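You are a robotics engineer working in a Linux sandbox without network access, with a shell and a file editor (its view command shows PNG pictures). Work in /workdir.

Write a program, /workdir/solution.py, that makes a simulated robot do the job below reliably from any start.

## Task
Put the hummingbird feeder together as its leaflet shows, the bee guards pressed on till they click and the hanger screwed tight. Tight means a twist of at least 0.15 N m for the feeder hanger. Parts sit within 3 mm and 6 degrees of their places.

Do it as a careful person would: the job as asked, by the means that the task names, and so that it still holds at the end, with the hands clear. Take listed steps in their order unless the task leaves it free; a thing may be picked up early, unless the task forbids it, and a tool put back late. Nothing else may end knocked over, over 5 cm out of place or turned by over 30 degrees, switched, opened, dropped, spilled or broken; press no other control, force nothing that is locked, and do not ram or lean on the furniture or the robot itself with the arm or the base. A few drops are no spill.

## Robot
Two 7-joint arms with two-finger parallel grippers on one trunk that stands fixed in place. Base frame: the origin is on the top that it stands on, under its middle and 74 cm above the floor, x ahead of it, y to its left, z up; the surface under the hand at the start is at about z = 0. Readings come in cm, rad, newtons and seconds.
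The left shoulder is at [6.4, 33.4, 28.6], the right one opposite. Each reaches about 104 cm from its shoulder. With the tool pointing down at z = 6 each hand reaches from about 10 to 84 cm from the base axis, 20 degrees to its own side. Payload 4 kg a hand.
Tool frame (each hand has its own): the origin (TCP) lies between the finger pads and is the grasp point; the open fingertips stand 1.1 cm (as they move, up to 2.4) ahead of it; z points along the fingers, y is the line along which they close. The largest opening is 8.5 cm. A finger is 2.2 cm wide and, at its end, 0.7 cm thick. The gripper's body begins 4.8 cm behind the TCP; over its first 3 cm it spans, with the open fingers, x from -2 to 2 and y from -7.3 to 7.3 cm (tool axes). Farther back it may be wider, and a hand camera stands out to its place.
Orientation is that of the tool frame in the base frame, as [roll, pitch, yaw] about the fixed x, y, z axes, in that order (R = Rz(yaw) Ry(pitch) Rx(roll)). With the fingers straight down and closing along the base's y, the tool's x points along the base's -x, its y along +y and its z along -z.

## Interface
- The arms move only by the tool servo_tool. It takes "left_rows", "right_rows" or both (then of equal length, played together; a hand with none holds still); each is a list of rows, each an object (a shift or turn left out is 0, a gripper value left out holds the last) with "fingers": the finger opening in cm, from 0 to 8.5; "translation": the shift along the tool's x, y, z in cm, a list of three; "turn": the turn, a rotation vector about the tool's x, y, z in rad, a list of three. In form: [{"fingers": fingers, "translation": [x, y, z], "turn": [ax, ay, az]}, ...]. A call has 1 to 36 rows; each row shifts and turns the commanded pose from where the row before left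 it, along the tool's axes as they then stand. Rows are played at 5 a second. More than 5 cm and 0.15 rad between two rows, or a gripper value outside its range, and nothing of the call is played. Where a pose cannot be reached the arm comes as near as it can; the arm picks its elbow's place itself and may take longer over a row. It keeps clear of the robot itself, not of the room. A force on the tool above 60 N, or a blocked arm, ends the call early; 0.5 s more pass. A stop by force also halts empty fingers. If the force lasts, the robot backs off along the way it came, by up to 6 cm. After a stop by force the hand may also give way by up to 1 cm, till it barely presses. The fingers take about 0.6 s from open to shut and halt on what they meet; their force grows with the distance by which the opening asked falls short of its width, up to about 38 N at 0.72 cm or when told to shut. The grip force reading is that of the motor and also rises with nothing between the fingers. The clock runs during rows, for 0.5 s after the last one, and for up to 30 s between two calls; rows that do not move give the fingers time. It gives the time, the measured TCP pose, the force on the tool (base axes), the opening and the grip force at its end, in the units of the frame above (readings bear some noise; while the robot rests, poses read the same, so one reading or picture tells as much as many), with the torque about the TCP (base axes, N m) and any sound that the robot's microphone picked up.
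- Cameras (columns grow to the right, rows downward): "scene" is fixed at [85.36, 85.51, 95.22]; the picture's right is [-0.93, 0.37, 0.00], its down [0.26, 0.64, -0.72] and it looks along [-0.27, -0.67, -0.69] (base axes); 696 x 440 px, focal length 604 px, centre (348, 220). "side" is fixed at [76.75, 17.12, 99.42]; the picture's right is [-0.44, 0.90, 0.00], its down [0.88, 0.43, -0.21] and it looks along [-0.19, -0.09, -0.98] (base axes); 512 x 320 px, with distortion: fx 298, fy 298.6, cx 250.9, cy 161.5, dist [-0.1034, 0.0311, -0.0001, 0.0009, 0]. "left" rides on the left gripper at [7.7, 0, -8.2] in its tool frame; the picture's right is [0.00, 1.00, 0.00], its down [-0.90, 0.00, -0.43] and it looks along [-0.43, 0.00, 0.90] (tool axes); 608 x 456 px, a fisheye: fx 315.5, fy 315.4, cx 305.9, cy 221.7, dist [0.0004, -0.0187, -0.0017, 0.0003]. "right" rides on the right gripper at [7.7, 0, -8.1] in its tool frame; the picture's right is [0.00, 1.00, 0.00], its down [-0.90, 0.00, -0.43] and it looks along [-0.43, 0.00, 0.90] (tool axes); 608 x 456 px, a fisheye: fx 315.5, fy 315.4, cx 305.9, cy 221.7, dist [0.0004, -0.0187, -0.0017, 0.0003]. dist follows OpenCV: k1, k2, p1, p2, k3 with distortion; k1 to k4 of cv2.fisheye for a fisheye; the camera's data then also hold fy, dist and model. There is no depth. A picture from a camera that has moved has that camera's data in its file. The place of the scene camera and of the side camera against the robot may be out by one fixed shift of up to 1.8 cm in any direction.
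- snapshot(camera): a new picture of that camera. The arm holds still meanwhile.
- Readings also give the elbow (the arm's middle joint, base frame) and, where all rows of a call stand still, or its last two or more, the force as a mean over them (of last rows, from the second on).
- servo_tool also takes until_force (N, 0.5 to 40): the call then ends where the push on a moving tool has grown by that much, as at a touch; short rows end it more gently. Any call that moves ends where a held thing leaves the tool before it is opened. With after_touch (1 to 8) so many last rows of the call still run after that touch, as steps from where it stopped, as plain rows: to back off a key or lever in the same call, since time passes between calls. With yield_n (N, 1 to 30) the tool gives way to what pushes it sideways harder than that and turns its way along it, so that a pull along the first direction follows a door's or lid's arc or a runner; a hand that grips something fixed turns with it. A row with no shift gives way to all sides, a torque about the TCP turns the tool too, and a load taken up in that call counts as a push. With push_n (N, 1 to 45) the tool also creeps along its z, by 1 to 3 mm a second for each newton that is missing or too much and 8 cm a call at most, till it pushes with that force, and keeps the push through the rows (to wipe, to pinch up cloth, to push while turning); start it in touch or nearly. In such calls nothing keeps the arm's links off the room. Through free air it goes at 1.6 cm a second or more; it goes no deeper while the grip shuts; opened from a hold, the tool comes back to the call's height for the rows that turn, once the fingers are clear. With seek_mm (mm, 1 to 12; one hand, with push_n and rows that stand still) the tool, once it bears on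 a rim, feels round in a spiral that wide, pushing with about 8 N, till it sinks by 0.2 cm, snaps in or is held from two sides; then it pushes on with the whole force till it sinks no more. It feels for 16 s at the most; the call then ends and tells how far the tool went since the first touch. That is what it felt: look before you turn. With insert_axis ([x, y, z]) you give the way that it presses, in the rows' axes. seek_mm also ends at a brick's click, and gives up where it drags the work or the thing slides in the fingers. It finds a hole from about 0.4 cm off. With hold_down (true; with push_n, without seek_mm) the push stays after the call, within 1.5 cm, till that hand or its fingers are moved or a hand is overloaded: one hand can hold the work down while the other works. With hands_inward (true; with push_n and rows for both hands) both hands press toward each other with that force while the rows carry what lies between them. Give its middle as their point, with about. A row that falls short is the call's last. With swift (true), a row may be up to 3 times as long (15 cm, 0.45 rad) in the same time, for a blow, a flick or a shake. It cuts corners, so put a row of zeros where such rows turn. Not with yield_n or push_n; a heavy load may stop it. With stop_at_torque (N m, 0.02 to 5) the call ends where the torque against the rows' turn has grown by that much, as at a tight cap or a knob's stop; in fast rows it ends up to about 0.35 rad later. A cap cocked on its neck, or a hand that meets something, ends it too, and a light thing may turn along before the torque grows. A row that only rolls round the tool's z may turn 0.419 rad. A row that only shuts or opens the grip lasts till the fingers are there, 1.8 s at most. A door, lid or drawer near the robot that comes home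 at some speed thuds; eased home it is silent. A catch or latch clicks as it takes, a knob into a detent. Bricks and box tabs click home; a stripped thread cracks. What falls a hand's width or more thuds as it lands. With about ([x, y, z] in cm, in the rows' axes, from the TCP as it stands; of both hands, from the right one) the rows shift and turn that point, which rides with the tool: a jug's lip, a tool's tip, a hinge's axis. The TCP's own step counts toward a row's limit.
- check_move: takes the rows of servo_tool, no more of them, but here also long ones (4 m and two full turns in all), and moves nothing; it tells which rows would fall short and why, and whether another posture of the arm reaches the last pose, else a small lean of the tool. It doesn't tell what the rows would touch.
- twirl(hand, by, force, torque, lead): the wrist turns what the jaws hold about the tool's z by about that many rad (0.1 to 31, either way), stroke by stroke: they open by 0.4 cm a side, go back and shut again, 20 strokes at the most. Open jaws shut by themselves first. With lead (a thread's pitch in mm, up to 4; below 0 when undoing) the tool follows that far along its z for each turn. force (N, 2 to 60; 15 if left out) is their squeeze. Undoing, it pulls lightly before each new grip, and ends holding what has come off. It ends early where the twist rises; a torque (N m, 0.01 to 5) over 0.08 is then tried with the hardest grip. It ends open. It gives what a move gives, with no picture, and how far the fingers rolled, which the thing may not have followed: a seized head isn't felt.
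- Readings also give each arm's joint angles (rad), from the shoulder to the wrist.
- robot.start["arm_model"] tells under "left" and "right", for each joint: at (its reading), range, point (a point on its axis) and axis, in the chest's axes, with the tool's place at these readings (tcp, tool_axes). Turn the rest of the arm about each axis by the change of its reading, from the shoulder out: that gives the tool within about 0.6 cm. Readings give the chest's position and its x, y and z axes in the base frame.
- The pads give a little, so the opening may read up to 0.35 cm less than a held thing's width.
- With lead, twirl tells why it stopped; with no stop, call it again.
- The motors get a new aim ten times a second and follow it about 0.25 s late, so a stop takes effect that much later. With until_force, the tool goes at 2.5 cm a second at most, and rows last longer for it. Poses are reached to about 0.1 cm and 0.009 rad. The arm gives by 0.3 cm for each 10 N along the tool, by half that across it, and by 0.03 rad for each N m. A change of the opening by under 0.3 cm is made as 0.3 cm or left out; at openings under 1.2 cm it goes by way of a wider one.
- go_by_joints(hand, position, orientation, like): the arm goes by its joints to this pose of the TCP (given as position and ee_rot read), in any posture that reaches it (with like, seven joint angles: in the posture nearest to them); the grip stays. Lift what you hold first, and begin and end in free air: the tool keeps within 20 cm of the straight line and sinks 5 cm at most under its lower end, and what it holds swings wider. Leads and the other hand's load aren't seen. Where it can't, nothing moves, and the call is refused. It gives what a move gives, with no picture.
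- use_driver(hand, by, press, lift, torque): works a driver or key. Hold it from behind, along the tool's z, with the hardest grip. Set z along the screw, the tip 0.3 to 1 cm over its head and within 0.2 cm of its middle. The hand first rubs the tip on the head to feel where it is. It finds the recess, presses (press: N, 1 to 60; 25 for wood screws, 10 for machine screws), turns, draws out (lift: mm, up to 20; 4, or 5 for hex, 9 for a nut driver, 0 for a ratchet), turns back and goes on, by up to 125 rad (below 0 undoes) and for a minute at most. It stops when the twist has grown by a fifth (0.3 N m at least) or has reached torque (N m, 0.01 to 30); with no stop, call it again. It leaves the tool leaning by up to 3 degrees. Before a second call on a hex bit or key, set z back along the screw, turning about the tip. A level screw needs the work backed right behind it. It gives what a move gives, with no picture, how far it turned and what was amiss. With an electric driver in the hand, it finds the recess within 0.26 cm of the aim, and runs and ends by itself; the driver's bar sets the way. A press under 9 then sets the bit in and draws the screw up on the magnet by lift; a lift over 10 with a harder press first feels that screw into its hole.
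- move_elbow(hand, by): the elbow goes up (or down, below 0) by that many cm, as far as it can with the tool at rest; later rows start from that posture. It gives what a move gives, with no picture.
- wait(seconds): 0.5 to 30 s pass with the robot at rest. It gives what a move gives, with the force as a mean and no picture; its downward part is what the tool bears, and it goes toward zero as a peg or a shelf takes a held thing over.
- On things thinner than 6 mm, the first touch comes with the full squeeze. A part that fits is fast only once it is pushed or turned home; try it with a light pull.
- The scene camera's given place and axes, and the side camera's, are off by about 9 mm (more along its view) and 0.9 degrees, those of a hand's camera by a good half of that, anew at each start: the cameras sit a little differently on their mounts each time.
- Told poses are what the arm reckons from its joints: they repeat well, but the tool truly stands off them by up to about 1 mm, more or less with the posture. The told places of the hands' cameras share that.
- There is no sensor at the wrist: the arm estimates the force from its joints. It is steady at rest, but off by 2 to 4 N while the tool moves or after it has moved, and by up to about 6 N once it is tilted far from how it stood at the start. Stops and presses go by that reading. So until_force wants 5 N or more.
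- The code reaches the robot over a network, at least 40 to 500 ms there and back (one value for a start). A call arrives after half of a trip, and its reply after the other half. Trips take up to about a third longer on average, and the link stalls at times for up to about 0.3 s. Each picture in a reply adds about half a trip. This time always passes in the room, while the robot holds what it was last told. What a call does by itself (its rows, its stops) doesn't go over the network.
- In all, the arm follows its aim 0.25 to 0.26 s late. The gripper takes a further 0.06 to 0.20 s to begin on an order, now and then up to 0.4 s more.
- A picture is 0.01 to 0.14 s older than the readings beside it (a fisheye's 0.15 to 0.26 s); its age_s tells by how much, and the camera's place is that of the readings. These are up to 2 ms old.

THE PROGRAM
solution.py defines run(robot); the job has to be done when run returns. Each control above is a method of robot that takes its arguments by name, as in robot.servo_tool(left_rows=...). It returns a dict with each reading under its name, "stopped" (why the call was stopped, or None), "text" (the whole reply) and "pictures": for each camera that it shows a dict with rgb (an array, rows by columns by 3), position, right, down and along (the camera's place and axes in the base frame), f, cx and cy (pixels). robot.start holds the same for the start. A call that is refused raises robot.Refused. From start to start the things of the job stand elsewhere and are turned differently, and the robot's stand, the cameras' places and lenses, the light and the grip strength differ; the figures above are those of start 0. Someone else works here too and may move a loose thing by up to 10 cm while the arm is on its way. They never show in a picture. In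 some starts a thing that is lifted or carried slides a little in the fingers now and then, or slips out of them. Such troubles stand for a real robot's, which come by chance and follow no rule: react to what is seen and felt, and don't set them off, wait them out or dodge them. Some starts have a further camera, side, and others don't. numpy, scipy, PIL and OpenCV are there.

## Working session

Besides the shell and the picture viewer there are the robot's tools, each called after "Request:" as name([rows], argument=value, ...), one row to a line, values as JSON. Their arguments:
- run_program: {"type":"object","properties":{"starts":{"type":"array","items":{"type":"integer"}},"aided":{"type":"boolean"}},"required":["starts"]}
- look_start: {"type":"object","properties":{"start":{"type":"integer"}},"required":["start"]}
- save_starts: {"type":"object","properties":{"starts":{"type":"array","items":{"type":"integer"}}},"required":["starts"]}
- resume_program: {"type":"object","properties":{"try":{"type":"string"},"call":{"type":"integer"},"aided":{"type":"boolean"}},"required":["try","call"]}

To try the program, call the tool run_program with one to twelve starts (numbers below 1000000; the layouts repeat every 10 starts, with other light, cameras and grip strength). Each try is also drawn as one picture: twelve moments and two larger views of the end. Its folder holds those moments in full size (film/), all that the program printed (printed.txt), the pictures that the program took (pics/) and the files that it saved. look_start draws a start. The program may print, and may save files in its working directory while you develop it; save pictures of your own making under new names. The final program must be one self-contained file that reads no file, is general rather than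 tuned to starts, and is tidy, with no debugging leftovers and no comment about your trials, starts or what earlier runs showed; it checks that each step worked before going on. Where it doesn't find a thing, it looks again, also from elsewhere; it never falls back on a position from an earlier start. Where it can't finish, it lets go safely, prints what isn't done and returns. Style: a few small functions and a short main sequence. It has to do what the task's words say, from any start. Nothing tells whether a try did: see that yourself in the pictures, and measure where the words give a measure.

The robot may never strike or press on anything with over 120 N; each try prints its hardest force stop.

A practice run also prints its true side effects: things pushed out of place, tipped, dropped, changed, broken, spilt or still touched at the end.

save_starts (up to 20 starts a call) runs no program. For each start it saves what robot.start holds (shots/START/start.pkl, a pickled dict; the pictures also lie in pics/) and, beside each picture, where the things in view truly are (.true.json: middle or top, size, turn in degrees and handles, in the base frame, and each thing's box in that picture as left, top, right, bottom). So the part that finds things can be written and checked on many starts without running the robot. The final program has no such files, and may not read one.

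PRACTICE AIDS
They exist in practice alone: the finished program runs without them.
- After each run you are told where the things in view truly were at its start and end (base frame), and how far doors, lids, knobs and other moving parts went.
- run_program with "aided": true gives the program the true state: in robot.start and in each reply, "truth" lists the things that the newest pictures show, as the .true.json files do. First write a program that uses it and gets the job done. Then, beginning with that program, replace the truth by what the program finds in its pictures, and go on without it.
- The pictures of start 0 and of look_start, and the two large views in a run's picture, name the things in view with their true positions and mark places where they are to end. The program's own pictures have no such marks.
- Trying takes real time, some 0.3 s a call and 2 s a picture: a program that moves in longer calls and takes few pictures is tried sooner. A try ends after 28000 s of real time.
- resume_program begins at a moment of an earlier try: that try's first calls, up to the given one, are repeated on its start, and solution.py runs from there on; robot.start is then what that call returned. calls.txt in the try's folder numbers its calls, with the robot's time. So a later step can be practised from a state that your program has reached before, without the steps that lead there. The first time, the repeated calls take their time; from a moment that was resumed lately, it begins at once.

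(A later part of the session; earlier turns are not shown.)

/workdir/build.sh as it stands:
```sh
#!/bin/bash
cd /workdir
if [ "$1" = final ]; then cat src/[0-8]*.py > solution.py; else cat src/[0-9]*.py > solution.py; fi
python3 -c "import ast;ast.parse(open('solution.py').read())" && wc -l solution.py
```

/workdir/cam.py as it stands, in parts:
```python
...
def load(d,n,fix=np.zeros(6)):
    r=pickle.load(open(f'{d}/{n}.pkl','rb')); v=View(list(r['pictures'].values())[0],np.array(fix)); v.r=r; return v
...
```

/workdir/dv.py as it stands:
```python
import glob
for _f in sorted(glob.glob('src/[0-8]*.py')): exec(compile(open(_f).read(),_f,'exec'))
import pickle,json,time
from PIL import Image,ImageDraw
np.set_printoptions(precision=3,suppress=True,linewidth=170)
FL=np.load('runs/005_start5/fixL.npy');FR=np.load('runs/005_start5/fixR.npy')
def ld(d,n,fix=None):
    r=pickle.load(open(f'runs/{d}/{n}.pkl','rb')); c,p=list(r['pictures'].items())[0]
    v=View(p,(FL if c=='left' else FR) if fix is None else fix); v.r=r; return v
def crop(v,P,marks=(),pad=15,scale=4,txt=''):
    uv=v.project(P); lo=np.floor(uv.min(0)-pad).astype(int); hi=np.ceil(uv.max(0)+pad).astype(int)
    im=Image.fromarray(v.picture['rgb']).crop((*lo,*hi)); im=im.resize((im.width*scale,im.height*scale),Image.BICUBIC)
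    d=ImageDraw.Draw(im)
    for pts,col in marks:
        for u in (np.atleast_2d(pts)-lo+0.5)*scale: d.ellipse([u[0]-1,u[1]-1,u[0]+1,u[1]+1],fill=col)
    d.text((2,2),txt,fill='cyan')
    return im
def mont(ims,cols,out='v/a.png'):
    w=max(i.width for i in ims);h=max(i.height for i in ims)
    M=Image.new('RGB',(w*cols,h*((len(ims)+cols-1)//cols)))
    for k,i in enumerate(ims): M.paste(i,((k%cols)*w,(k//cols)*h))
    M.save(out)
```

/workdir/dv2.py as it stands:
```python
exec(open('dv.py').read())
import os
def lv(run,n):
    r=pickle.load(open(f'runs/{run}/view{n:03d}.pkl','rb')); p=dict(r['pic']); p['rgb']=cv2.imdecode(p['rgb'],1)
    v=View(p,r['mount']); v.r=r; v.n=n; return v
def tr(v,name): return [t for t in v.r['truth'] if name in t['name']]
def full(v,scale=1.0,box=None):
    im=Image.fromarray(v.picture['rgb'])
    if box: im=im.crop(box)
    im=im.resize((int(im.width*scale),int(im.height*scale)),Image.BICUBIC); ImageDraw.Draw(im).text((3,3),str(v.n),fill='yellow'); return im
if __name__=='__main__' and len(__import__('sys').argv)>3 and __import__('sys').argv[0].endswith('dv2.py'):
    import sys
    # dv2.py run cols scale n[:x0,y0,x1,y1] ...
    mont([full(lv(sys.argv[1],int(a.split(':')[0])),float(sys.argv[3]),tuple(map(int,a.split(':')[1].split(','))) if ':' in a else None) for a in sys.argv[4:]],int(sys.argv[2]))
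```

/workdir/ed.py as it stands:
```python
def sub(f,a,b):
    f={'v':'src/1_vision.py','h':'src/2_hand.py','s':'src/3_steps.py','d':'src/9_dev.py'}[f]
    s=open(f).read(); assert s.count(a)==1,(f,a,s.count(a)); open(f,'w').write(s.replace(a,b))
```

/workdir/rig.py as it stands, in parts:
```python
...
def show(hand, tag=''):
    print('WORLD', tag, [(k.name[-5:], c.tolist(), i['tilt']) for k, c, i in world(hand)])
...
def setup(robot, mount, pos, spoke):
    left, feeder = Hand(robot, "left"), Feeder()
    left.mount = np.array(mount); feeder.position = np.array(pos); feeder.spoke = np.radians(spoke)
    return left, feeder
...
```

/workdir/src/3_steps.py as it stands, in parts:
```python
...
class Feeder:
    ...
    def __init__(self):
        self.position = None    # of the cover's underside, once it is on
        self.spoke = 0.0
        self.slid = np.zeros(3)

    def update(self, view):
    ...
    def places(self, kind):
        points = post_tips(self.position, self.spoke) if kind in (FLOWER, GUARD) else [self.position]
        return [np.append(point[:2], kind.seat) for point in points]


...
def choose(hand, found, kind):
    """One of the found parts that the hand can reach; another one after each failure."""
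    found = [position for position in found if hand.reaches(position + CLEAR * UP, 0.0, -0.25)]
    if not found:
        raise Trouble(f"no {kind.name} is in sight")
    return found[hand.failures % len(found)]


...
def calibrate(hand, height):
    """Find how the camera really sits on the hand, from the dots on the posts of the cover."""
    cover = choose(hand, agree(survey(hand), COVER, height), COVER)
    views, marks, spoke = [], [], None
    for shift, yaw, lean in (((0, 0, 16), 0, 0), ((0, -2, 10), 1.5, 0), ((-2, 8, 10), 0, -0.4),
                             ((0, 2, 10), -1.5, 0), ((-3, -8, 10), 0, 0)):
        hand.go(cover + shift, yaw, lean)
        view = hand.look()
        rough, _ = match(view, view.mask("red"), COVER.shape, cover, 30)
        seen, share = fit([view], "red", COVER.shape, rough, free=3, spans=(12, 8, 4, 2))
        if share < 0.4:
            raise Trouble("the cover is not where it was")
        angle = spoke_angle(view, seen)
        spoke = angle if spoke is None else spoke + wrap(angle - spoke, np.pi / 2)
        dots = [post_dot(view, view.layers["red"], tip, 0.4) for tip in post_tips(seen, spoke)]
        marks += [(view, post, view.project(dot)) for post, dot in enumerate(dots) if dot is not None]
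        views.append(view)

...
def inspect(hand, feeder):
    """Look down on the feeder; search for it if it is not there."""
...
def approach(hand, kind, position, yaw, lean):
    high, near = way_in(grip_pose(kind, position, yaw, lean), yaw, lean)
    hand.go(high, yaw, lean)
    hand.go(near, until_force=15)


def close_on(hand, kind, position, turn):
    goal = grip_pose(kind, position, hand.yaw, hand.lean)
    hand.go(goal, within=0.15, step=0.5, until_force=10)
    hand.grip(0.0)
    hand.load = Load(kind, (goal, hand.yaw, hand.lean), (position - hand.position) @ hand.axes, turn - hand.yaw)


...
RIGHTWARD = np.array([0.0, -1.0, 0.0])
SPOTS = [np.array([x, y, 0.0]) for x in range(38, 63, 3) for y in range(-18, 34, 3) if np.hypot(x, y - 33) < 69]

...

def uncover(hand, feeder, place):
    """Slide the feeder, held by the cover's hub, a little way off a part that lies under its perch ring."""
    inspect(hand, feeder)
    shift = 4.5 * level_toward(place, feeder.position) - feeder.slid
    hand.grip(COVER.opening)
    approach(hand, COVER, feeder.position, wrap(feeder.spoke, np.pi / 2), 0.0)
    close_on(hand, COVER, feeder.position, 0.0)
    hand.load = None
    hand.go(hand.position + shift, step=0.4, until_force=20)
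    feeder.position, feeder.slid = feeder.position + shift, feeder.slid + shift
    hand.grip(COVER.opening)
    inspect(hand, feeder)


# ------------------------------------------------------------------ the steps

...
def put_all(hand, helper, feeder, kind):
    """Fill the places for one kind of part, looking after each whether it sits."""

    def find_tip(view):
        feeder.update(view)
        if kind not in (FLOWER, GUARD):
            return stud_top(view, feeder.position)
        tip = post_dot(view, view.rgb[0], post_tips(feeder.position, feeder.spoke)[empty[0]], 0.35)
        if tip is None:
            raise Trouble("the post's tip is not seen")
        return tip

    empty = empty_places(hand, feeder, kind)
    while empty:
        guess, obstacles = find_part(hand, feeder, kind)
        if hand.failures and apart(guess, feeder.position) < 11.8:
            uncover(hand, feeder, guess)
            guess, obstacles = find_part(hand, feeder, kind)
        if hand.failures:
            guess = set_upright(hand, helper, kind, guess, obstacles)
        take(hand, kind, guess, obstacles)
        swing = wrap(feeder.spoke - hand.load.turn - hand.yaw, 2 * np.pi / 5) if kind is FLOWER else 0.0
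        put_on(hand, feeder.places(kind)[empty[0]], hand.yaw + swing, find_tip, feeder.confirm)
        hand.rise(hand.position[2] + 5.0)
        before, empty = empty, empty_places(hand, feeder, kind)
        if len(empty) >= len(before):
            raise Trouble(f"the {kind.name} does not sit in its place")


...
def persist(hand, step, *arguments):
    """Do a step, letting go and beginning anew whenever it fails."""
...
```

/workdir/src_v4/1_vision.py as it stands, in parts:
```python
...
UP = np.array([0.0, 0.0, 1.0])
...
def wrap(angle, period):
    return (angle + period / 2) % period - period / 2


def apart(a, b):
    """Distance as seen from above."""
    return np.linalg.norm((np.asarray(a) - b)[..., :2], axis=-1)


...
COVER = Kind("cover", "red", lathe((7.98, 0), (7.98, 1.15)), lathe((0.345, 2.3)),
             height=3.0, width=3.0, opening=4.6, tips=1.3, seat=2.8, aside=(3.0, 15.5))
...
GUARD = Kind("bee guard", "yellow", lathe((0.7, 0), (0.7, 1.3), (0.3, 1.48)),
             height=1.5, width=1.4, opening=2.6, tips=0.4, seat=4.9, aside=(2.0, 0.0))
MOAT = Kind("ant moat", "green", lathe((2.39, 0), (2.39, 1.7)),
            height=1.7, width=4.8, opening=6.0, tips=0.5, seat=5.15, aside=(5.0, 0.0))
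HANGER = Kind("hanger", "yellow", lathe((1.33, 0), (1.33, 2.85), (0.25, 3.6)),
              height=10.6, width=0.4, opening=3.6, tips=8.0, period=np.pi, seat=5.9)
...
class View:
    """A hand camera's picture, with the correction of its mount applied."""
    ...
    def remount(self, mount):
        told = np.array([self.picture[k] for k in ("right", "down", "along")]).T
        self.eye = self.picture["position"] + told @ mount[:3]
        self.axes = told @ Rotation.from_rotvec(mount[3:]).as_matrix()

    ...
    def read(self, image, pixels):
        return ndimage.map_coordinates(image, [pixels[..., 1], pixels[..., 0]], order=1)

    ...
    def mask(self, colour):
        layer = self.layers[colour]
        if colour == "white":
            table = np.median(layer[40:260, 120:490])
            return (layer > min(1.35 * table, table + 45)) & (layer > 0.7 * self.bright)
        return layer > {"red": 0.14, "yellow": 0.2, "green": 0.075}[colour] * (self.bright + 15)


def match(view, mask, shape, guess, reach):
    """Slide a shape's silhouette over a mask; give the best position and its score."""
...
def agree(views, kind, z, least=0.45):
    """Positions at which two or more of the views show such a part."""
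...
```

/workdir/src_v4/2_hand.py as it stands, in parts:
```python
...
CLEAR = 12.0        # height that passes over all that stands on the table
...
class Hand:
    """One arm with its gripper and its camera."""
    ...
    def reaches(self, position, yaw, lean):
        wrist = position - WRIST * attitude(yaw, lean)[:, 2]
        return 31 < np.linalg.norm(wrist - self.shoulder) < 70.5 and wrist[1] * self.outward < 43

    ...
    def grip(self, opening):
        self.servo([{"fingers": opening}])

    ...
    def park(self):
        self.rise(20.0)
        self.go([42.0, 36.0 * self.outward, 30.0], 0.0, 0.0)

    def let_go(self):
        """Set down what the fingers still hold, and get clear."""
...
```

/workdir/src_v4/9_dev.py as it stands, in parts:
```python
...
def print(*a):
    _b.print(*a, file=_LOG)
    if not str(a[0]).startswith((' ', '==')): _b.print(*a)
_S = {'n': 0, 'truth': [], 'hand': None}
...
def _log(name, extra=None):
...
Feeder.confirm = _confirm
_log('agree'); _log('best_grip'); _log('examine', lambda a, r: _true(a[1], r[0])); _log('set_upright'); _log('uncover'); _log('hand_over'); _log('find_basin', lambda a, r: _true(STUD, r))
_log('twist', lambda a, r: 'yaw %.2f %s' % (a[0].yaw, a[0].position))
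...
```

```bash
cd /workdir && sed -n 45,62p runs/035_start49/log.txt | cut -c1-220; sed -n 236,256p runs/035_start44/log.txt | cut -c1-200; sed -n 1,8p runs/035_start44/log.txt | cut -c1-200; python3 dv2.py 035_start49 3 0.75 4 5 6 17 18 21
```

```text
  . after let_go v114 []
  . agree [[v115 v116 v117 v118] cover 0.00] -> [[ 52.65 -27.23   0.  ]] 
  BA [0.497, -0.128, -1.491, -0.006, -0.005, -0.008, 53.315, -27.826, 0.237] [0.3 0.4 0.6 0.5 0.  0.2 0.1 0.  0.1 0.2 0.1 0.1 0.1 0.1 0.2]
== 598.7 put_cover [F]
  . agree [[v124 v125 v126] basin 0.00] -> [[ 27.27 -15.34   0.  ] [28.77 10.76  0.  ] [26.3  1.   0. ] [49.8  -5.28  0.  ] [ 25.1  -44.75   0.  ] [ 64.51 -45.67   0.  ] [ 30.32 -46.13   0.  ] [31.45 19.19  0.  ]] 
  . find_basin [[v124 v125 v126]] -> [49.8  -5.28  0.  ]  TRUE [49.8, -5.3] z0.0 yaw 98.0 tilt 0
  . agree [[v124 v125 v126] cover 0.00] -> [[ 53.27 -27.76   0.  ]] 
  . measure [v127 cover [ 53.27 -27.76   0.  ]] -> [[ 53.26 -27.78   0.  ] 0.00] share 1.00 TRUE [53.3, -27.8] z0.0 yaw 104.0 tilt 0
  . best_grip [R cover [[ 53.26 -27.78   0.  ]] arr [0.00] arr] -> [[ 53.26 -27.78   0.  ] 0.00 0.00] 
  ! measure [v128 cover [ 53.26 -27.78   0.  ]] the cover is not where it was
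put_cover: the cover is not where it was
  . after let_go v129 []
  . agree [[v130 v131 v132] basin 0.00] -> [[ 27.56 -15.13   0.  ] [49.8  -5.29  0.  ] [ 65.38 -45.74   0.  ] [28.84 10.62  0.  ] [25.93  0.68  0.  ] [ 48.88 -44.07   0.  ] [25.94 -9.39  0.  ] [28.53  0.66  0.  ]] 
  . find_basin [[v130 v131 v132]] -> [49.8  -5.29  0.  ]  TRUE [49.8, -5.3] z0.0 yaw 98.0 tilt 0
  . agree [[v130 v131 v132] cover 0.00] -> [[ 48.98 -34.6    0.  ]] 
  . measure [v133 cover [ 48.9  -34.61   0.  ]] -> [[ 48.93 -34.58   0.  ] 0.00] share 1.00 TRUE [49.0, -34.6] z0.0 yaw 104.0 tilt 0
  . best_grip [R cover [[ 48.93 -34.58   0.  ]] arr [0.00] arr] -> [[ 48.93 -34.58   0.  ] 0.00 0.00] 
  . measure [v134 cover [ 48.93 -34.58   0.  ]] -> [[ 48.92 -34.6    0.  ] 0.00] share 1.00 TRUE [49.0, -34.6] z0.0 yaw 104.0 tilt 0
  . seated v142 bee guard True score 0.95 off 0.07  TRUE [50.5, -2.5] z4.9 yaw 117.0 tilt 0
  . seated v142 bee guard True score 0.89 off 0.09  TRUE [43.7, 0.3] z4.9 yaw 78.0 tilt 0
  . seated v142 bee guard True score 0.92 off 0.09  TRUE [40.9, -6.5] z4.9 yaw 74.0 tilt 0
  . seated v142 bee guard False score 0.00 off 0.90 
  . agree [[v143 v144 v145] flower 0.00 0.64] -> [] 
  . agree [[v143 v144 v145] bee guard 0.00 0.64] -> [] 
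  . agree [[v143 v144 v145] ant moat 0.00 0.64] -> [[55.59 27.49  0.  ]] 
  . agree [[v143 v144 v145] hanger 0.00 0.64] -> [[32.55 21.51 -0.  ]] 
  . agree [[v143 v144 v145] bee guard 0.00 0.38] -> [[40.02  1.39  0.  ] [33.   21.34  0.  ]] 
  . inspect [L F] -> v146 [45.67 -4.45  2.8 ] spoke -22.5 share 0.97 TRUE [45.7, -4.5] z2.8 yaw 68.0 tilt 0
  . inspect [L F] -> v147 [48.77 -7.62  2.8 ] spoke -22.5 share 0.97 TRUE [48.8, -7.7] z2.8 yaw 68.0 tilt 0
  . uncover [L F [40.02  1.39  0.  ]] -> None 
  . agree [[v148 v149 v150] flower 0.00 0.64] -> [] 
  . agree [[v148 v149 v150] bee guard 0.00 0.64] -> [[40.11  1.32  0.  ]] 
  . agree [[v148 v149 v150] ant moat 0.00 0.64] -> [[55.51 27.5   0.  ]] 
  . agree [[v148 v149 v150] hanger 0.00 0.64] -> [[32.54 21.52 -0.  ]] 
  . examine [[v151 v152 v153] bee guard [40.11  1.32  0.  ]] -> [[40.12  1.43  0.7 ] [0.5  0.87 0.  ]]  TRUE [40.1, 1.4] z-0.2 yaw 148.0 tilt 90
  ! best_grip [L bee guard [[39.54  0.44  0.  ]] [1.05] [0.00 0.30 -0.30] arr] there is no room for the bee guard
  ! set_upright [L R bee guard [40.11  1.32  0.  ] arr] there is no room for the bee guard
put_all: there is no room for the bee guard
  . after let_go v154 [('guard', [40.1, 1.4, 0.7], 90)]
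== 0.0 ready []
== 1.0 calibrate [0.00]
  . agree [[v1 v2 v3] cover 0.00] -> [[ 47.75 -29.61   0.  ]] 
calibrate: the cover is not where it was
  . after let_go v7 []
  . agree [[v8 v9 v10] cover 0.00] -> [[ 43.25 -25.81   0.  ]] 
  BA [0.375, 0.307, 0.093, 0.005, -0.003, -0.0, 43.048, -26.031, 1.062] [0.5 0.3 0.6 0.5 0.1 0.2 0.1 0.2 0.2 0.5 0.3 0.2 0.1 0.2 0.5 0.2 0.5 0.6 0.1]
== 86.4 put_cover [F]
```

View /workdir/v/a.png

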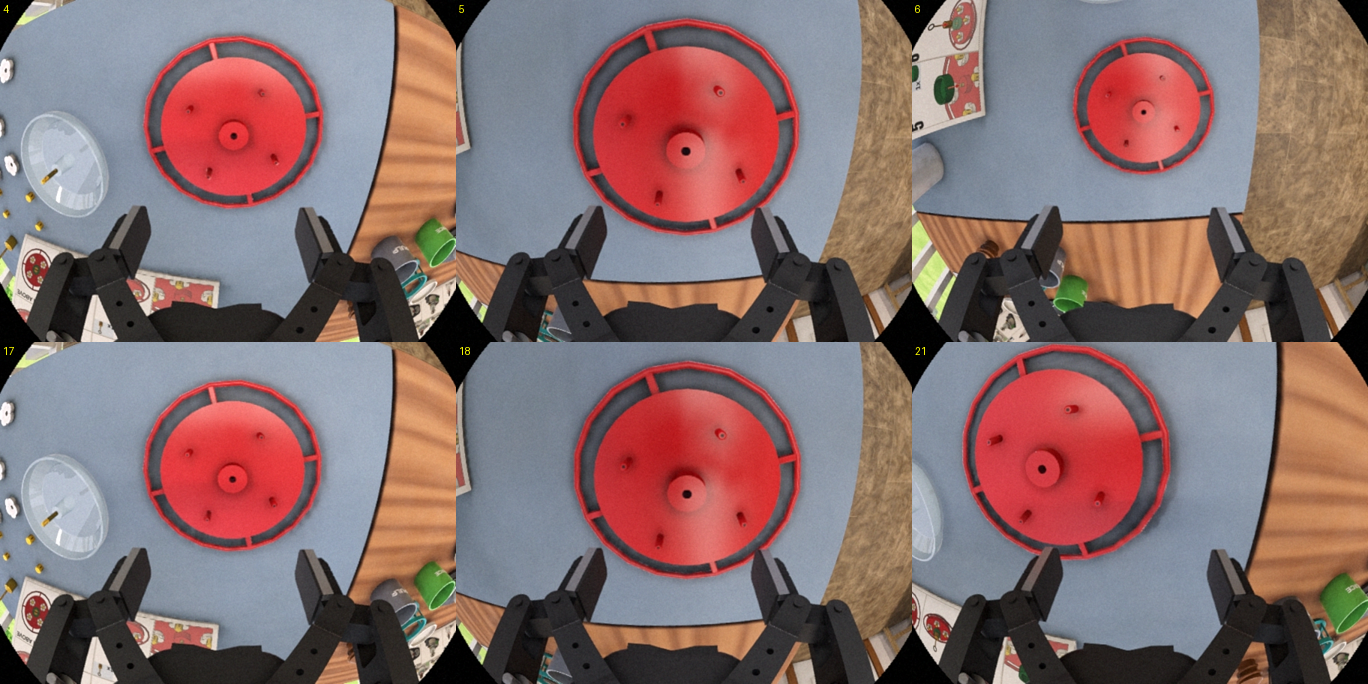

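```bash
cd /workdir && cat dv.py | head -20; cat > t50.py <<'EOF'
exec(open('dv2.py').read())
import glob
rows=[]
for f in glob.glob('runs/02[01]_start*/view*.pkl')+glob.glob('runs/01[6-9]_start*/view*.pkl'):
    r=pickle.load(open(f,'rb'))
    sh=np.array([6.4,33.4*(1 if r['side']=='left' else -1),28.6])
    w=r['tcp']-31*r['R'][:,2]
    rows.append((np.linalg.norm(w-sh),r['side'],r['tcp'].round(1),round(r['yaw'],2),round(r['lean'],2),f))
rows.sort(key=lambda x:x[0])
for x in rows[:14]: print(x)
print(rows[-3:])
import pickle
s=pickle.load(open('shots/0/start.pkl','rb'))
for j in s['arm_model']['left']['joints'] if isinstance(s['arm_model']['left'],dict) and 'joints' in s['arm_model']['left'] else [s['arm_model']['left']]: print(j)
EOF
python3 t50.py | cut -c1-200; grep -h "^  BA" runs/0[123]*/log.txt | sed 's/.*BA \[//' | awk -F, '{print $3}' | sort -n | sed -n '1,4p;$p' ; grep -h "^  BA" runs/0[123]*/log.txt | sed 's/.*BA \[//' | awk -F, '{s1+=$1*$1;s2+=$2*$2;s3+=$3*$3;n++} END{print n,sqrt(s1/n),sqrt(s2/n),sqrt(s3/n)}'
```

```text
import glob
for _f in sorted(glob.glob('src/[0-8]*.py')): exec(compile(open(_f).read(),_f,'exec'))
import pickle,json,time
from PIL import Image,ImageDraw
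np.set_printoptions(precision=3,suppress=True,linewidth=170)
FL=np.load('runs/005_start5/fixL.npy');FR=np.load('runs/005_start5/fixR.npy')
def ld(d,n,fix=None):
    r=pickle.load(open(f'runs/{d}/{n}.pkl','rb')); c,p=list(r['pictures'].items())[0]
    v=View(p,(FL if c=='left' else FR) if fix is None else fix); v.r=r; return v
def crop(v,P,marks=(),pad=15,scale=4,txt=''):
    uv=v.project(P); lo=np.floor(uv.min(0)-pad).astype(int); hi=np.ceil(uv.max(0)+pad).astype(int)
    im=Image.fromarray(v.picture['rgb']).crop((*lo,*hi)); im=im.resize((im.width*scale,im.height*scale),Image.BICUBIC)
    d=ImageDraw.Draw(im)
    for pts,col in marks:
        for u in (np.atleast_2d(pts)-lo+0.5)*scale: d.ellipse([u[0]-1,u[1]-1,u[0]+1,u[1]+1],fill=col)
    d.text((2,2),txt,fill='cyan')
    return im
def mont(ims,cols,out='v/a.png'):
    w=max(i.width for i in ims);h=max(i.height for i in ims)
    M=Image.new('RGB',(w*cols,h*((len(ims)+cols-1)//cols)))
(np.float64(26.62722485543241), 'right', array([ 40.8, -22.7,  10. ]), 0, -0.4, 'runs/021_start32/view006.pkl')
(np.float64(27.299123673418467), 'right', array([ 41.2, -22.2,  10. ]), 0, -0.4, 'runs/016_start12/view006.pkl')
(np.float64(27.527578073066493), 'right', array([ 43.1, -26. ,   9.9]), 0, -0.4, 'runs/018_start21/view006.pkl')
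(np.float64(27.53816991521242), 'left', array([29.1, 24.4, 10.4]), np.float64(1.33), 0.0, 'runs/020_start29/view159.pkl')
(np.float64(27.538214842650348), 'right', array([ 41.2, -21.4,  10. ]), 0, -0.4, 'runs/020_start22/view006.pkl')
(np.float64(27.553384179589738), 'left', array([28.8, 23.7, 10.4]), np.float64(1.36), 0.0, 'runs/020_start29/view168.pkl')
(np.float64(27.597523191874632), 'right', array([ 41.4, -21.5,   9.9]), 0, -0.4, 'runs/018_start22/view006.pkl')
(np.float64(28.03697425180086), 'right', array([ 43.5, -25.4,  10. ]), 0, -0.4, 'runs/016_start11/view006.pkl')
(np.float64(28.15041760548302), 'right', array([ 43.8, -25.8,  10. ]), 0, -0.4, 'runs/021_start31/view006.pkl')
(np.float64(28.52330127371204), 'right', array([ 43. , -22.5,  10. ]), 0, -0.4, 'runs/018_start15/view006.pkl')
(np.float64(28.602503581875506), 'right', array([ 43.6, -23.9,  10. ]), 0, -0.4, 'runs/021_start35/view006.pkl')
(np.float64(28.612093163160814), 'right', array([ 42.9, -22.1,  10. ]), 0, -0.4, 'runs/018_start18/view006.pkl')
(np.float64(28.727501950584237), 'left', array([31.3, 20. ,  2.8]), np.float64(0.0), 0.0, 'runs/020_start28/view065.pkl')
(np.float64(28.755462986108096), 'left', array([31.2, 20. ,  2.9]), np.float64(0.0), 0.0, 'runs/018_start18/view081.pkl')
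[(np.float64(68.68076713416785), 'left', array([60.9,  0.9, 24. ]), np.float64(-0.16), 0.0, 'runs/021_start32/view059.pkl'), (np.float64(71.052121527894), 'left', array([65.9,  5.1, 24. ]), np.float64
{'at': [0.83758, 0.47997, 1.42262, 1.63729, -0.47787, 1.44339, -2.50874], 'range': [[-3.05433, 3.05433], [-2.19911, 2.19911], [-3.05433, 3.05433], [0.03491, 2.53073], [-3.05433, 3.05433], [-2.04204, 2
 -1.491
 -1.473
 -1.153
 -1.06
 1.12
65 0.296875 0.26738 0.604405
```

```bash
cd /workdir && python3 - <<'EOF'
exec(open('ed.py').read())
sub('h', 'return 31 < np.linalg.norm', 'return 25.5 < np.linalg.norm')
sub('s', '''    found = [position for position in found if hand.reaches(position + CLEAR * UP, 0.0, -0.25)]
''', '''    found = [position for position in found
             if any(hand.reaches(position + CLEAR * UP, 0.0, lean) for lean in (-0.25, 0.25))]
''')
sub('s', '''        rough, _ = match(view, view.mask("red"), COVER.shape, cover, 30)
''', '''        red = view.mask("red")
        rough, _ = max((match(view, red, COVER.shape, cover + z * UP, 30) for z in np.arange(-3.0, 3.1, 0.5)),
                       key=lambda found: found[1])
''')
EOF
cat > t51.py <<'EOF'
exec(open('dv2.py').read())
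import glob,re,sys
class Fake:
    def __init__(s,run,ns): s.vs=[lv(run,n) for n in ns]; s.failures=0
    def go(s,*a,**k): pass
    def look(s): v=s.vs.pop(0); v.remount(np.zeros(6)); return v
def test(run,n0,height,nsurvey=3):
    h=Fake(run,range(n0,n0+nsurvey+5))
    global survey,choose,least_squares
    survey=lambda h:[h.look() for _ in range(nsurvey)]
    choose=lambda h,f,k:f[0]
    out=[]
    def ls(f,x0,**k):
        r=_ls(f,x0,**k)
        if len(x0)==9 and 'loss' in k: e=np.linalg.norm(r.fun[:-6].reshape(-1,2),axis=1); out.append((len(e),int((e<1.2).sum()),round(float(np.median(e)),2)))
        return r
    least_squares=ls
    t=time.time()
    try: calibrate(h,height); print(run,n0,h.mount,out,round(time.time()-t,1))
    except Trouble as e: print(run,n0,e,out)
_ls=least_squares
for n in (13,23,40,64,74,105,115): test('035_start49',n,0.0,4)
for s in (41,42,43,45,46,47,48,50,51,52): test(f'035_start{s}',1,0.0)
EOF
python3 t51.py
```

```text
035_start49 13 [ 0.484 -0.084 -1.517 -0.004 -0.005 -0.007] [(19, 19, 0.18)] 0.8
035_start49 23 [ 0.546 -0.097 -1.489 -0.004 -0.008 -0.006] [(19, 19, 0.26)] 0.8
035_start49 40 [ 0.46  -0.049 -1.483 -0.002 -0.004 -0.007] [(19, 18, 0.26)] 0.8
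035_start49 64 [ 0.526 -0.101 -1.519 -0.005 -0.006 -0.006] [(20, 20, 0.14)] 0.8
035_start49 74 [ 0.447 -0.018 -1.503 -0.001 -0.003 -0.008] [(19, 19, 0.18)] 0.8
035_start49 105 [ 0.476 -0.073 -1.49  -0.003 -0.004 -0.007] [(19, 19, 0.24)] 0.8
035_start49 115 [ 0.509 -0.121 -1.507 -0.006 -0.006 -0.007] [(19, 19, 0.14)] 0.7
035_start41 1 [ 0.401  0.218 -0.614  0.001  0.014 -0.007] [(20, 20, 0.24)] 0.7
035_start42 1 [ 0.603  0.123  0.273  0.007 -0.006 -0.003] [(20, 18, 0.47)] 0.8
035_start43 1 [ 0.443  0.145  0.277 -0.004  0.01   0.001] [(20, 20, 0.24)] 0.8
035_start45 1 [ 0.155 -0.023  0.781 -0.004  0.003  0.002] [(19, 16, 0.39)] 0.8
035_start46 1 [ 0.57   0.397 -0.554 -0.002 -0.001 -0.003] [(19, 19, 0.35)] 0.7
035_start47 1 [ 0.243  0.213 -0.432 -0.004  0.008 -0.   ] [(20, 20, 0.25)] 0.7
035_start48 1 [ 0.033  0.156 -0.508  0.005 -0.002 -0.009] [(20, 20, 0.24)] 0.7
035_start50 1 [-0.004  0.304 -0.664 -0.006  0.008  0.007] [(19, 19, 0.37)] 0.8
035_start51 1 [ 0.012 -0.125  0.057 -0.005  0.    -0.005] [(20, 20, 0.24)] 0.8
035_start52 1 [-0.26   0.192 -0.846 -0.006  0.007 -0.002] [(20, 20, 0.27)] 0.8
```

```bash
cd /workdir && cat > t52.py <<'EOF'
src=open('t51.py').read().split("for n in (13")[0]
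exec(src)
rng=np.random.default_rng(0)
def look(s):
    v=s.vs.pop(0); p=dict(v.picture); T=np.array([p[k] for k in ('right','down','along')]).T
    # true camera = told + M0 ; want true = new told + WANT
    A=T@Rotation.from_rotvec(M0[3:]).as_matrix(); eye=p['position']+T@M0[:3]
    T2=A@Rotation.from_rotvec(-WANT[3:]).as_matrix(); p['position']=eye-T2@WANT[:3]; p['right'],p['down'],p['along']=T2.T
    return View(p,np.zeros(6))
Fake.look=look
def first_left(run):
    for n in range(10,60):
        if pickle.load(open(f'runs/{run}/view{n:03d}.pkl','rb'))['side']=='left': return n
for s in (41,42,43,45,46,47,48,51):
    run=f'035_start{s}'
    for side,n0,h in (('R',1,0.0),('L',first_left(run),2.8)):
        M0=lv(run,n0+8).r['mount']
        WANT=np.array([*rng.choice([-0.9,0.9],2),rng.choice([-2.2,2.2]),*rng.choice([-0.022,0.022],3)])
        print(side,WANT,end=' ')
        try: test(run,n0,h)
        except Exception as e: print('EXC',repr(e))
EOF
python3 t52.py
```

```text
R [ 0.9    0.9    2.2   -0.022 -0.022 -0.022] 035_start41 1 the cover is not where it was []
L [-0.9   -0.9   -2.2    0.022  0.022  0.022] 035_start41 18 the cover is not where it was []
R [0.9   0.9   2.2   0.022 0.022 0.022] 035_start42 1 the cover is not where it was []
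L [ 0.9    0.9   -2.2    0.022  0.022 -0.022] 035_start42 18 the cover is not where it was []
R [-0.9    0.9    2.2   -0.022  0.022  0.022] 035_start43 1 the cover is not where it was []
L [ 0.9   -0.9   -2.2    0.022 -0.022  0.022] 035_start43 18 [ 0.901 -0.925 -2.19   0.021 -0.022  0.022] [(16, 16, 0.14)] 0.8
R [-0.9   -0.9   -2.2   -0.022 -0.022 -0.022] 035_start45 1 [-0.887 -0.875 -2.199 -0.021 -0.023 -0.022] [(19, 16, 0.41)] 0.9
L [-0.9   -0.9   -2.2    0.022  0.022  0.022] 035_start45 18 [-0.927 -0.976 -2.198  0.019  0.025  0.02 ] [(16, 16, 0.19)] 0.9
R [-0.9    0.9    2.2   -0.022 -0.022  0.022] EXC IndexError('list index out of range')
L [ 0.9    0.9   -2.2    0.022  0.022  0.022] 035_start46 19 the cover is not where it was []
R [ 0.9    0.9    2.2   -0.022  0.022 -0.022] 035_start47 1 the cover is not where it was []
L [ 0.9    0.9    2.2    0.022 -0.022 -0.022] EXC IndexError('list index out of range')
R [-0.9   -0.9    2.2    0.022 -0.022  0.022] EXC IndexError('list index out of range')
L [ 0.9   -0.9    2.2    0.022 -0.022 -0.022] EXC IndexError('list index out of range')
R [ 0.9    0.9    2.2   -0.022  0.022 -0.022] 035_start51 1 the cover is not where it was []
L [-0.9    0.9   -2.2   -0.022  0.022  0.022] 035_start51 18 the cover is not where it was []
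```

```bash
cd /workdir && python3 - <<'EOF'
exec(open('ed.py').read())
sub('s', '''    cover = choose(hand, agree(survey(hand), COVER, height), COVER)
    views, marks, spoke = [], [], None
''', '''    wide = survey(hand)
    cover = choose(hand, [p - z * UP for z in (0.0, 1.5, -1.5) for p in agree(wide, COVER, height + z)], COVER)
    views, marks, spoke = [], [], None
''')
sub('s', '''cover + z * UP, 30) for z''', '''cover + z * UP, 55) for z''')
EOF
python3 t52.py; sed 's/-0.9,0.9/-0.6,0.6/; s/-2.2,2.2/-1.9,1.9/; s/-0.022,0.022/-0.012,0.012/' t52.py > t53.py; python3 t53.py
```

```text
R [ 0.9    0.9    2.2   -0.022 -0.022 -0.022] 035_start41 1 the cover is not where it was []
L [-0.9   -0.9   -2.2    0.022  0.022  0.022] 035_start41 18 the cover is not where it was []
R [0.9   0.9   2.2   0.022 0.022 0.022] 035_start42 1 the cover is not where it was []
L [ 0.9    0.9   -2.2    0.022  0.022 -0.022] 035_start42 18 the cover is not where it was []
R [-0.9    0.9    2.2   -0.022  0.022  0.022] 035_start43 1 the cover is not where it was []
L [ 0.9   -0.9   -2.2    0.022 -0.022  0.022] 035_start43 18 [ 0.911 -0.92  -2.194  0.021 -0.023  0.022] [(20, 20, 0.15)] 1.0
R [-0.9   -0.9   -2.2   -0.022 -0.022 -0.022] 035_start45 1 [-0.887 -0.875 -2.199 -0.021 -0.023 -0.022] [(19, 16, 0.4)] 1.0
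L [-0.9   -0.9   -2.2    0.022  0.022  0.022] 035_start45 18 [-0.902 -0.897 -2.199  0.022  0.022  0.021] [(20, 20, 0.34)] 1.0
R [-0.9    0.9    2.2   -0.022 -0.022  0.022] 035_start46 1 [-0.852  0.924  2.201 -0.021 -0.024  0.022] [(15, 15, 0.28)] 0.9
L [ 0.9    0.9   -2.2    0.022  0.022  0.022] 035_start46 19 the cover is not where it was []
R [ 0.9    0.9    2.2   -0.022  0.022 -0.022] 035_start47 1 the cover is not where it was []
L [ 0.9    0.9    2.2    0.022 -0.022 -0.022] 035_start47 18 [ 0.864  0.885  2.191  0.021 -0.02  -0.022] [(20, 20, 0.32)] 1.0
R [-0.9   -0.9    2.2    0.022 -0.022  0.022] 035_start48 1 [-0.89  -0.915  2.204  0.021 -0.022  0.021] [(20, 20, 0.27)] 0.9
L [ 0.9   -0.9    2.2    0.022 -0.022 -0.022] 035_start48 18 [ 0.902 -0.908  2.199  0.022 -0.022 -0.022] [(20, 20, 0.38)] 0.9
R [ 0.9    0.9    2.2   -0.022  0.022 -0.022] 035_start51 1 the cover is not where it was []
L [-0.9    0.9   -2.2   -0.022  0.022  0.022] 035_start51 18 the cover is not where it was []
R [ 0.6    0.6    1.9   -0.012 -0.012 -0.012] 035_start41 1 the cover is not where it was []
L [-0.6   -0.6   -1.9    0.012  0.012  0.012] 035_start41 18 [-0.594 -0.614 -1.896  0.011  0.012  0.011] [(20, 20, 0.21)] 0.9
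R [0.6   0.6   1.9   0.012 0.012 0.012] 035_start42 1 [0.627 0.599 1.899 0.012 0.01  0.011] [(20, 17, 0.56)] 1.0
L [ 0.6    0.6   -1.9    0.012  0.012 -0.012] 035_start42 18 [ 0.606  0.594 -1.899  0.012  0.012 -0.012] [(19, 19, 0.24)] 1.0
R [-0.6    0.6    1.9   -0.012  0.012  0.012] 035_start43 1 [-0.559  0.641  1.898 -0.011  0.01   0.012] [(16, 16, 0.24)] 0.9
L [ 0.6   -0.6   -1.9    0.012 -0.012  0.012] 035_start43 18 [ 0.598 -0.627 -1.901  0.01  -0.012  0.012] [(20, 20, 0.15)] 0.9
R [-0.6   -0.6   -1.9   -0.012 -0.012 -0.012] 035_start45 1 [-0.601 -0.579 -1.91  -0.011 -0.012 -0.012] [(19, 16, 0.49)] 1.0
L [-0.6   -0.6   -1.9    0.012  0.012  0.012] 035_start45 18 [-0.593 -0.606 -1.899  0.012  0.012  0.011] [(20, 20, 0.33)] 1.0
R [-0.6    0.6    1.9   -0.012 -0.012  0.012] 035_start46 1 the cover is not where it was []
L [ 0.6    0.6   -1.9    0.012  0.012  0.012] 035_start46 19 [ 0.586  0.593 -1.896  0.012  0.013  0.012] [(19, 19, 0.21)] 1.0
R [ 0.6    0.6    1.9   -0.012  0.012 -0.012] 035_start47 1 the cover is not where it was []
L [ 0.6    0.6    1.9    0.012 -0.012 -0.012] 035_start47 18 the cover is not where it was []
R [-0.6   -0.6    1.9    0.012 -0.012  0.012] 035_start48 1 [-0.607 -0.602  1.902  0.012 -0.011  0.012] [(20, 20, 0.29)] 0.9
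L [ 0.6   -0.6    1.9    0.012 -0.012 -0.012] 035_start48 18 [ 0.596 -0.607  1.895  0.011 -0.012 -0.012] [(20, 20, 0.3)] 1.0
R [ 0.6    0.6    1.9   -0.012  0.012 -0.012] 035_start51 1 the cover is not where it was []
L [-0.6    0.6   -1.9   -0.012  0.012  0.012] 035_start51 18 [-0.585  0.592 -1.903 -0.013  0.011  0.011] [(20, 20, 0.36)] 1.1
```

```bash
cd /workdir && cat > t54.py <<'EOF'
src=open('t53.py').read().split("for s in (41")[0]
exec(src)
_fit=fit
def fit(views,c,shape,pos,**k):
    r=_fit(views,c,shape,pos,**k)
    if k.get('free')==3: print('    ',pos,'->',r[0],round(r[1],2))
    return r
for run,n0,h,W in (('035_start41',1,0.0,[.6,.6,1.9,-.012,-.012,-.012]),('035_start47',18,2.8,[.6,.6,1.9,.012,-.012,-.012]),('035_start41',18,2.8,[-.9,-.9,-2.2,.022,.022,.022])):
    M0=lv(run,n0+8).r['mount']; WANT=np.array(W); test(run,n0,h)
EOF
python3 t54.py
```

```text
     [ 46.967 -33.161   2.   ] -> [ 46.827 -33.126   1.242] 1.0
     [ 45.175 -31.616   3.   ] -> [ 45.065 -32.053   3.   ] 0.35
035_start41 1 the cover is not where it was []
     [46.892 -5.357  5.3  ] -> [46.742 -5.33   4.236] 1.0
     [45.534 -4.347  5.8  ] -> [45.708 -4.727  6.078] 0.35
035_start47 18 the cover is not where it was []
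     [39.437 -7.19   0.8  ] -> [39.562 -7.243  1.354] 1.0
     [41.899 -9.325  0.3  ] -> [42.124 -9.34   1.339] 0.94
     [40.624 -7.387  0.3  ] -> [40.586 -7.525  0.341] 0.9
     [41.355 -4.747  0.8  ] -> [41.451 -4.812  1.388] 0.96
     [40.117 -7.643  2.8  ] -> [40.726 -7.533  3.273] 0.32
035_start41 18 the cover is not where it was []
```

```bash
cd /workdir && python3 - <<'EOF'
exec(open('ed.py').read())
sub('s', '''        red = view.mask("red")
        rough, _ = max((match(view, red, COVER.shape, cover + z * UP, 55) for z in np.arange(-3.0, 3.1, 0.5)),
                       key=lambda found: found[1])
        seen, share = fit([view], "red", COVER.shape, rough, free=3, spans=(12, 8, 4, 2))
''', '''        guesses = [match(view, view.mask("red"), COVER.shape, cover + z * UP, 55)[0] for z in range(-2, 3)]
        seen, share = max((fit([view], "red", COVER.shape, guess, free=3, spans=(12, 8, 4, 2)) for guess in guesses),
                          key=lambda found: found[1])
''')
EOF
python3 t52.py | cut -c50-; python3 t53.py | cut -c50-; python3 t51.py | head -3
```

```text
_start41 1 [ 0.886  0.912  2.197 -0.021 -0.021 -0.022] [(20, 20, 0.23)] 1.4
_start41 18 [-0.898 -0.913 -2.197  0.021  0.022  0.022] [(20, 20, 0.16)] 1.5
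42 1 [0.926 0.904 2.203 0.022 0.021 0.021] [(20, 19, 0.55)] 1.5
_start42 18 [ 0.924  0.912 -2.202  0.023  0.021 -0.022] [(19, 19, 0.22)] 1.4
_start43 1 [-0.898  0.899  2.2   -0.022  0.022  0.022] [(20, 20, 0.23)] 1.2
_start43 18 [ 0.912 -0.924 -2.197  0.021 -0.023  0.022] [(20, 20, 0.15)] 1.3
_start45 1 [-0.903 -0.876 -2.199 -0.021 -0.022 -0.022] [(19, 16, 0.38)] 1.5
_start45 18 [-0.902 -0.899 -2.199  0.022  0.022  0.021] [(20, 20, 0.34)] 1.3
_start46 1 the cover is not where it was []
_start46 19 [ 0.887  0.89  -2.194  0.022  0.023  0.022] [(19, 19, 0.19)] 1.5
_start47 1 [ 0.89   0.909  2.201 -0.022  0.022 -0.022] [(20, 20, 0.22)] 1.2
_start47 18 [ 0.863  0.886  2.191  0.021 -0.02  -0.022] [(20, 20, 0.33)] 1.4
_start48 1 [-0.893 -0.919  2.206  0.021 -0.022  0.021] [(20, 20, 0.29)] 1.2
_start48 18 [ 0.902 -0.911  2.2    0.021 -0.022 -0.022] [(20, 20, 0.38)] 1.3
_start51 1 [ 0.912  0.903  2.197 -0.022  0.021 -0.022] [(20, 20, 0.27)] 1.3
_start51 18 [-0.887  0.889 -2.198 -0.023  0.021  0.022] [(20, 20, 0.35)] 1.5
_start41 1 [ 0.581  0.609  1.897 -0.011 -0.011 -0.011] [(20, 20, 0.22)] 1.2
_start41 18 [-0.593 -0.614 -1.896  0.011  0.012  0.011] [(20, 20, 0.21)] 1.3
42 1 [0.622 0.594 1.902 0.012 0.011 0.012] [(20, 17, 0.54)] 1.3
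_start42 18 [ 0.606  0.594 -1.9    0.012  0.012 -0.012] [(19, 19, 0.24)] 1.4
_start43 1 [-0.594  0.606  1.897 -0.012  0.012  0.012] [(20, 20, 0.25)] 1.2
_start43 18 [ 0.599 -0.626 -1.901  0.01  -0.012  0.012] [(20, 20, 0.15)] 1.4
_start45 1 [-0.599 -0.571 -1.909 -0.01  -0.012 -0.012] [(19, 16, 0.5)] 1.4
_start45 18 [-0.595 -0.599 -1.901  0.012  0.012  0.011] [(20, 20, 0.33)] 1.4
_start46 1 [-0.599  0.603  1.886 -0.012 -0.012  0.012] [(19, 19, 0.29)] 1.3
_start46 19 [ 0.587  0.592 -1.896  0.012  0.013  0.012] [(19, 19, 0.21)] 1.4
_start47 1 [ 0.599  0.61   1.905 -0.011  0.012 -0.012] [(20, 20, 0.21)] 1.2
_start47 18 [ 0.574  0.582  1.901  0.011 -0.011 -0.012] [(20, 20, 0.31)] 1.2
_start48 1 [-0.607 -0.602  1.903  0.012 -0.011  0.011] [(20, 20, 0.29)] 1.2
_start48 18 [ 0.592 -0.597  1.893  0.012 -0.012 -0.012] [(20, 20, 0.3)] 1.3
_start51 1 [ 0.608  0.602  1.899 -0.012  0.011 -0.012] [(20, 20, 0.29)] 1.2
_start51 18 [-0.582  0.596 -1.904 -0.012  0.011  0.012] [(20, 20, 0.36)] 1.4
035_start49 13 [ 0.483 -0.084 -1.517 -0.004 -0.005 -0.007] [(19, 19, 0.18)] 1.3
035_start49 23 [ 0.546 -0.097 -1.489 -0.004 -0.008 -0.006] [(19, 19, 0.26)] 1.3
035_start49 40 [ 0.46  -0.047 -1.483 -0.002 -0.004 -0.007] [(19, 18, 0.26)] 1.4
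```

```bash
cd /workdir && python3 - <<'EOF'
exec(open('ed.py').read())
s=open('src/3_steps.py').read()
old=s[s.index('def uncover('):s.index('# ------------------------------------------------------------------ the steps')]
sub('s', old, '''def make_room(hand, feeder, handle, place):
    """Slide the feeder, held by the part on its middle, away from a part that lies too close to it."""
    inspect(hand, feeder)
    stand = max(STANDS, key=lambda stand: min(apart(stand, place), 15) - 0.1 * apart(stand, feeder.position))
    hand.grip(handle.opening)
    approach(hand, handle, feeder.places(handle)[0], wrap(feeder.spoke, np.pi / 2), 0.0)
    close_on(hand, handle, feeder.places(handle)[0], 0.0)
    hand.load = None
    hand.go(hand.position + stand - feeder.position, step=0.4, until_force=20)
    feeder.position = stand
    hand.grip(handle.opening)
    inspect(hand, feeder)


''')
sub('s', '''        self.slid = np.zeros(3)
''', '')
sub('s', '''SPOTS = [''', '''STANDS = [np.array([x, y, COVER.seat]) for x in range(42, 51) for y in range(-12, 3)]
SPOTS = [''')
sub('s', '''        if hand.failures and apart(guess, feeder.position) < 11.8:
            uncover(hand, feeder, guess)
''', '''        if hand.failures and apart(guess, feeder.position) < min(11 + hand.failures, 14):
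            make_room(hand, feeder, MOAT if kind is HANGER else COVER, guess)
''')
sub('d', "_log('uncover')", "_log('make_room')")
EOF
grep -n snapshot runs/035_start44/calls.txt | sed -n '141p;154p'; grep "BA" runs/035_start44/log.txt | cut -c1-100
cat > rigE.py <<'EOF'
def run(robot):
    left, feeder = setup(robot, MOUNT, [45.67, -4.45, 2.8], -22.5)
    right = Hand(robot, 'right'); left.let_go(); show(left)
    def force(step):
        def w(hand, *a):
            hand.failures += 1
            if hand.failures > 5: return
            return step(hand, *a)
        w.__name__ = step.__name__
        return w
    print('RESULT', persist(left, force(put_all), right, feeder, GUARD))
    print('RESULT', persist(left, put_all, right, feeder, MOAT))
    _S['verbose'] = True
    make_room(left, feeder, MOAT, feeder.position + [2, 8, 0])
    left.park()
EOF
```

```text
599:599 809.1 s snapshot
660:660 892.6 s snapshot
  BA [0.375, 0.307, 0.093, 0.005, -0.003, -0.0, 43.048, -26.031, 1.062] [0.5 0.3 0.6 0.5 0.1 0.2 0.1
  BA [-0.085, 0.489, 0.103, -0.014, 0.0, 0.001, 45.708, -4.439, 1.187] [0.7 0.2 0.2 0.  0.2 0.1 0.2 
```

```bash
cd /workdir && sed -i 's/MOUNT/[-0.085, 0.489, 0.103, -0.014, 0.0, 0.001]/' rigE.py && ./build.sh && cat rig.py rigE.py >> solution.py
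```

```text
1078 solution.py
```

Request:
resume_program(try="035_start44", call=599, aided=true)

```text
start 44: the program ran to its end; ended at 1191 s after 242 calls; force stops 0; side effects: none; picture: runs/036_start44/film.png
truly, at the start (base frame, cm): nectar basin middle [45.6, -4.7, 3.4], turned 98.0 degrees; feeder cover middle [47.5, -29.9, 1.5], turned 62.0 degrees; feeder flower middle [59.6, 7.7, 0.5], turned 115.0 degrees; feeder flower middle [59.1, 14.5, 0.5], turned 116.0 degrees; feeder flower middle [50.2, 8.6, 0.5], turned 130.0 degrees; feeder flower middle [48.6, 15.9, 0.5], turned 126.0 degrees; ant moat middle [55.4, 27.4, 0.9], turned 122.0 degrees; bee guard middle [42.8, 6.4, 0.8], turned 78.0 degrees; bee guard middle [39.7, 12.6, 0.8], turned 109.0 degrees; bee guard middle [31.8, 9.8, 0.8], turned 117.0 degrees; bee guard middle [36.0, 9.9, 0.8], turned 75.0 degrees; feeder hanger middle [32.6, 21.3, 5.3], turned 90.0 degrees; feeder leaflet middle [17.3, 4.8, 13.3], turned 86.0 degrees
truly, at the end (base frame, cm): nectar basin middle [42.2, -12.1, 3.4], turned 97.0 degrees; feeder cover middle [42.3, -12.1, 4.3], turned 67.0 degrees; feeder flower middle [37.4, -14.0, 4.5], turned 139.0 degrees; feeder flower middle [40.4, -7.3, 4.5], turned 138.0 degrees; feeder flower middle [47.1, -10.2, 4.5], turned 139.0 degrees; feeder flower middle [44.1, -17.0, 4.5], turned 138.0 degrees; ant moat middle [42.2, -12.1, 6.1], turned 122.0 degrees; bee guard middle [40.4, -7.3, 5.6], turned 77.0 degrees; bee guard middle [44.2, -17.0, 5.6], turned 16.0 degrees; bee guard middle [47.1, -10.2, 5.6], turned 116.0 degrees; bee guard middle [37.4, -14.0, 5.6], turned 74.0 degrees; feeder hanger middle [32.6, 21.3, 5.3], turned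 90.0 degrees; pulp cup middle [32.0, -56.2, 3.5], turned 90.0 degrees; juice cup middle [34.5, -66.8, 3.5], turned 90.0 degrees; juicer auger middle [15.5, -55.8, 3.5], turned 90.0 degrees; feeder leaflet middle [17.3, 4.8, 13.3], turned 86.0 degrees
WORLD  [('lower', [40.9, -6.5, 4.5], 0), ('lower', [43.7, 0.3, 4.5], 0), ('lower', [50.5, -2.5, 4.5], 0), ('lower', [47.6, -9.3, 4.5], 0), (' moat', [55.4, 27.4, 0.9], 0), ('guard', [43.7, 0.3, 5.6], 0), ('guard', [40.1, 1.4, 0.7], 90), ('guard', [50.5, -2.5, 5.6], 0), ('guard', [40.9, -6.5, 5.6], 0), ('anger', [32.6, 21.3, 5.3], 0)]
put_all: the right hand was stopped: stopped in row 5 (right hand): the held thing left the tool; the commanded pose is now the measured one
RESULT True
RESULT True
```

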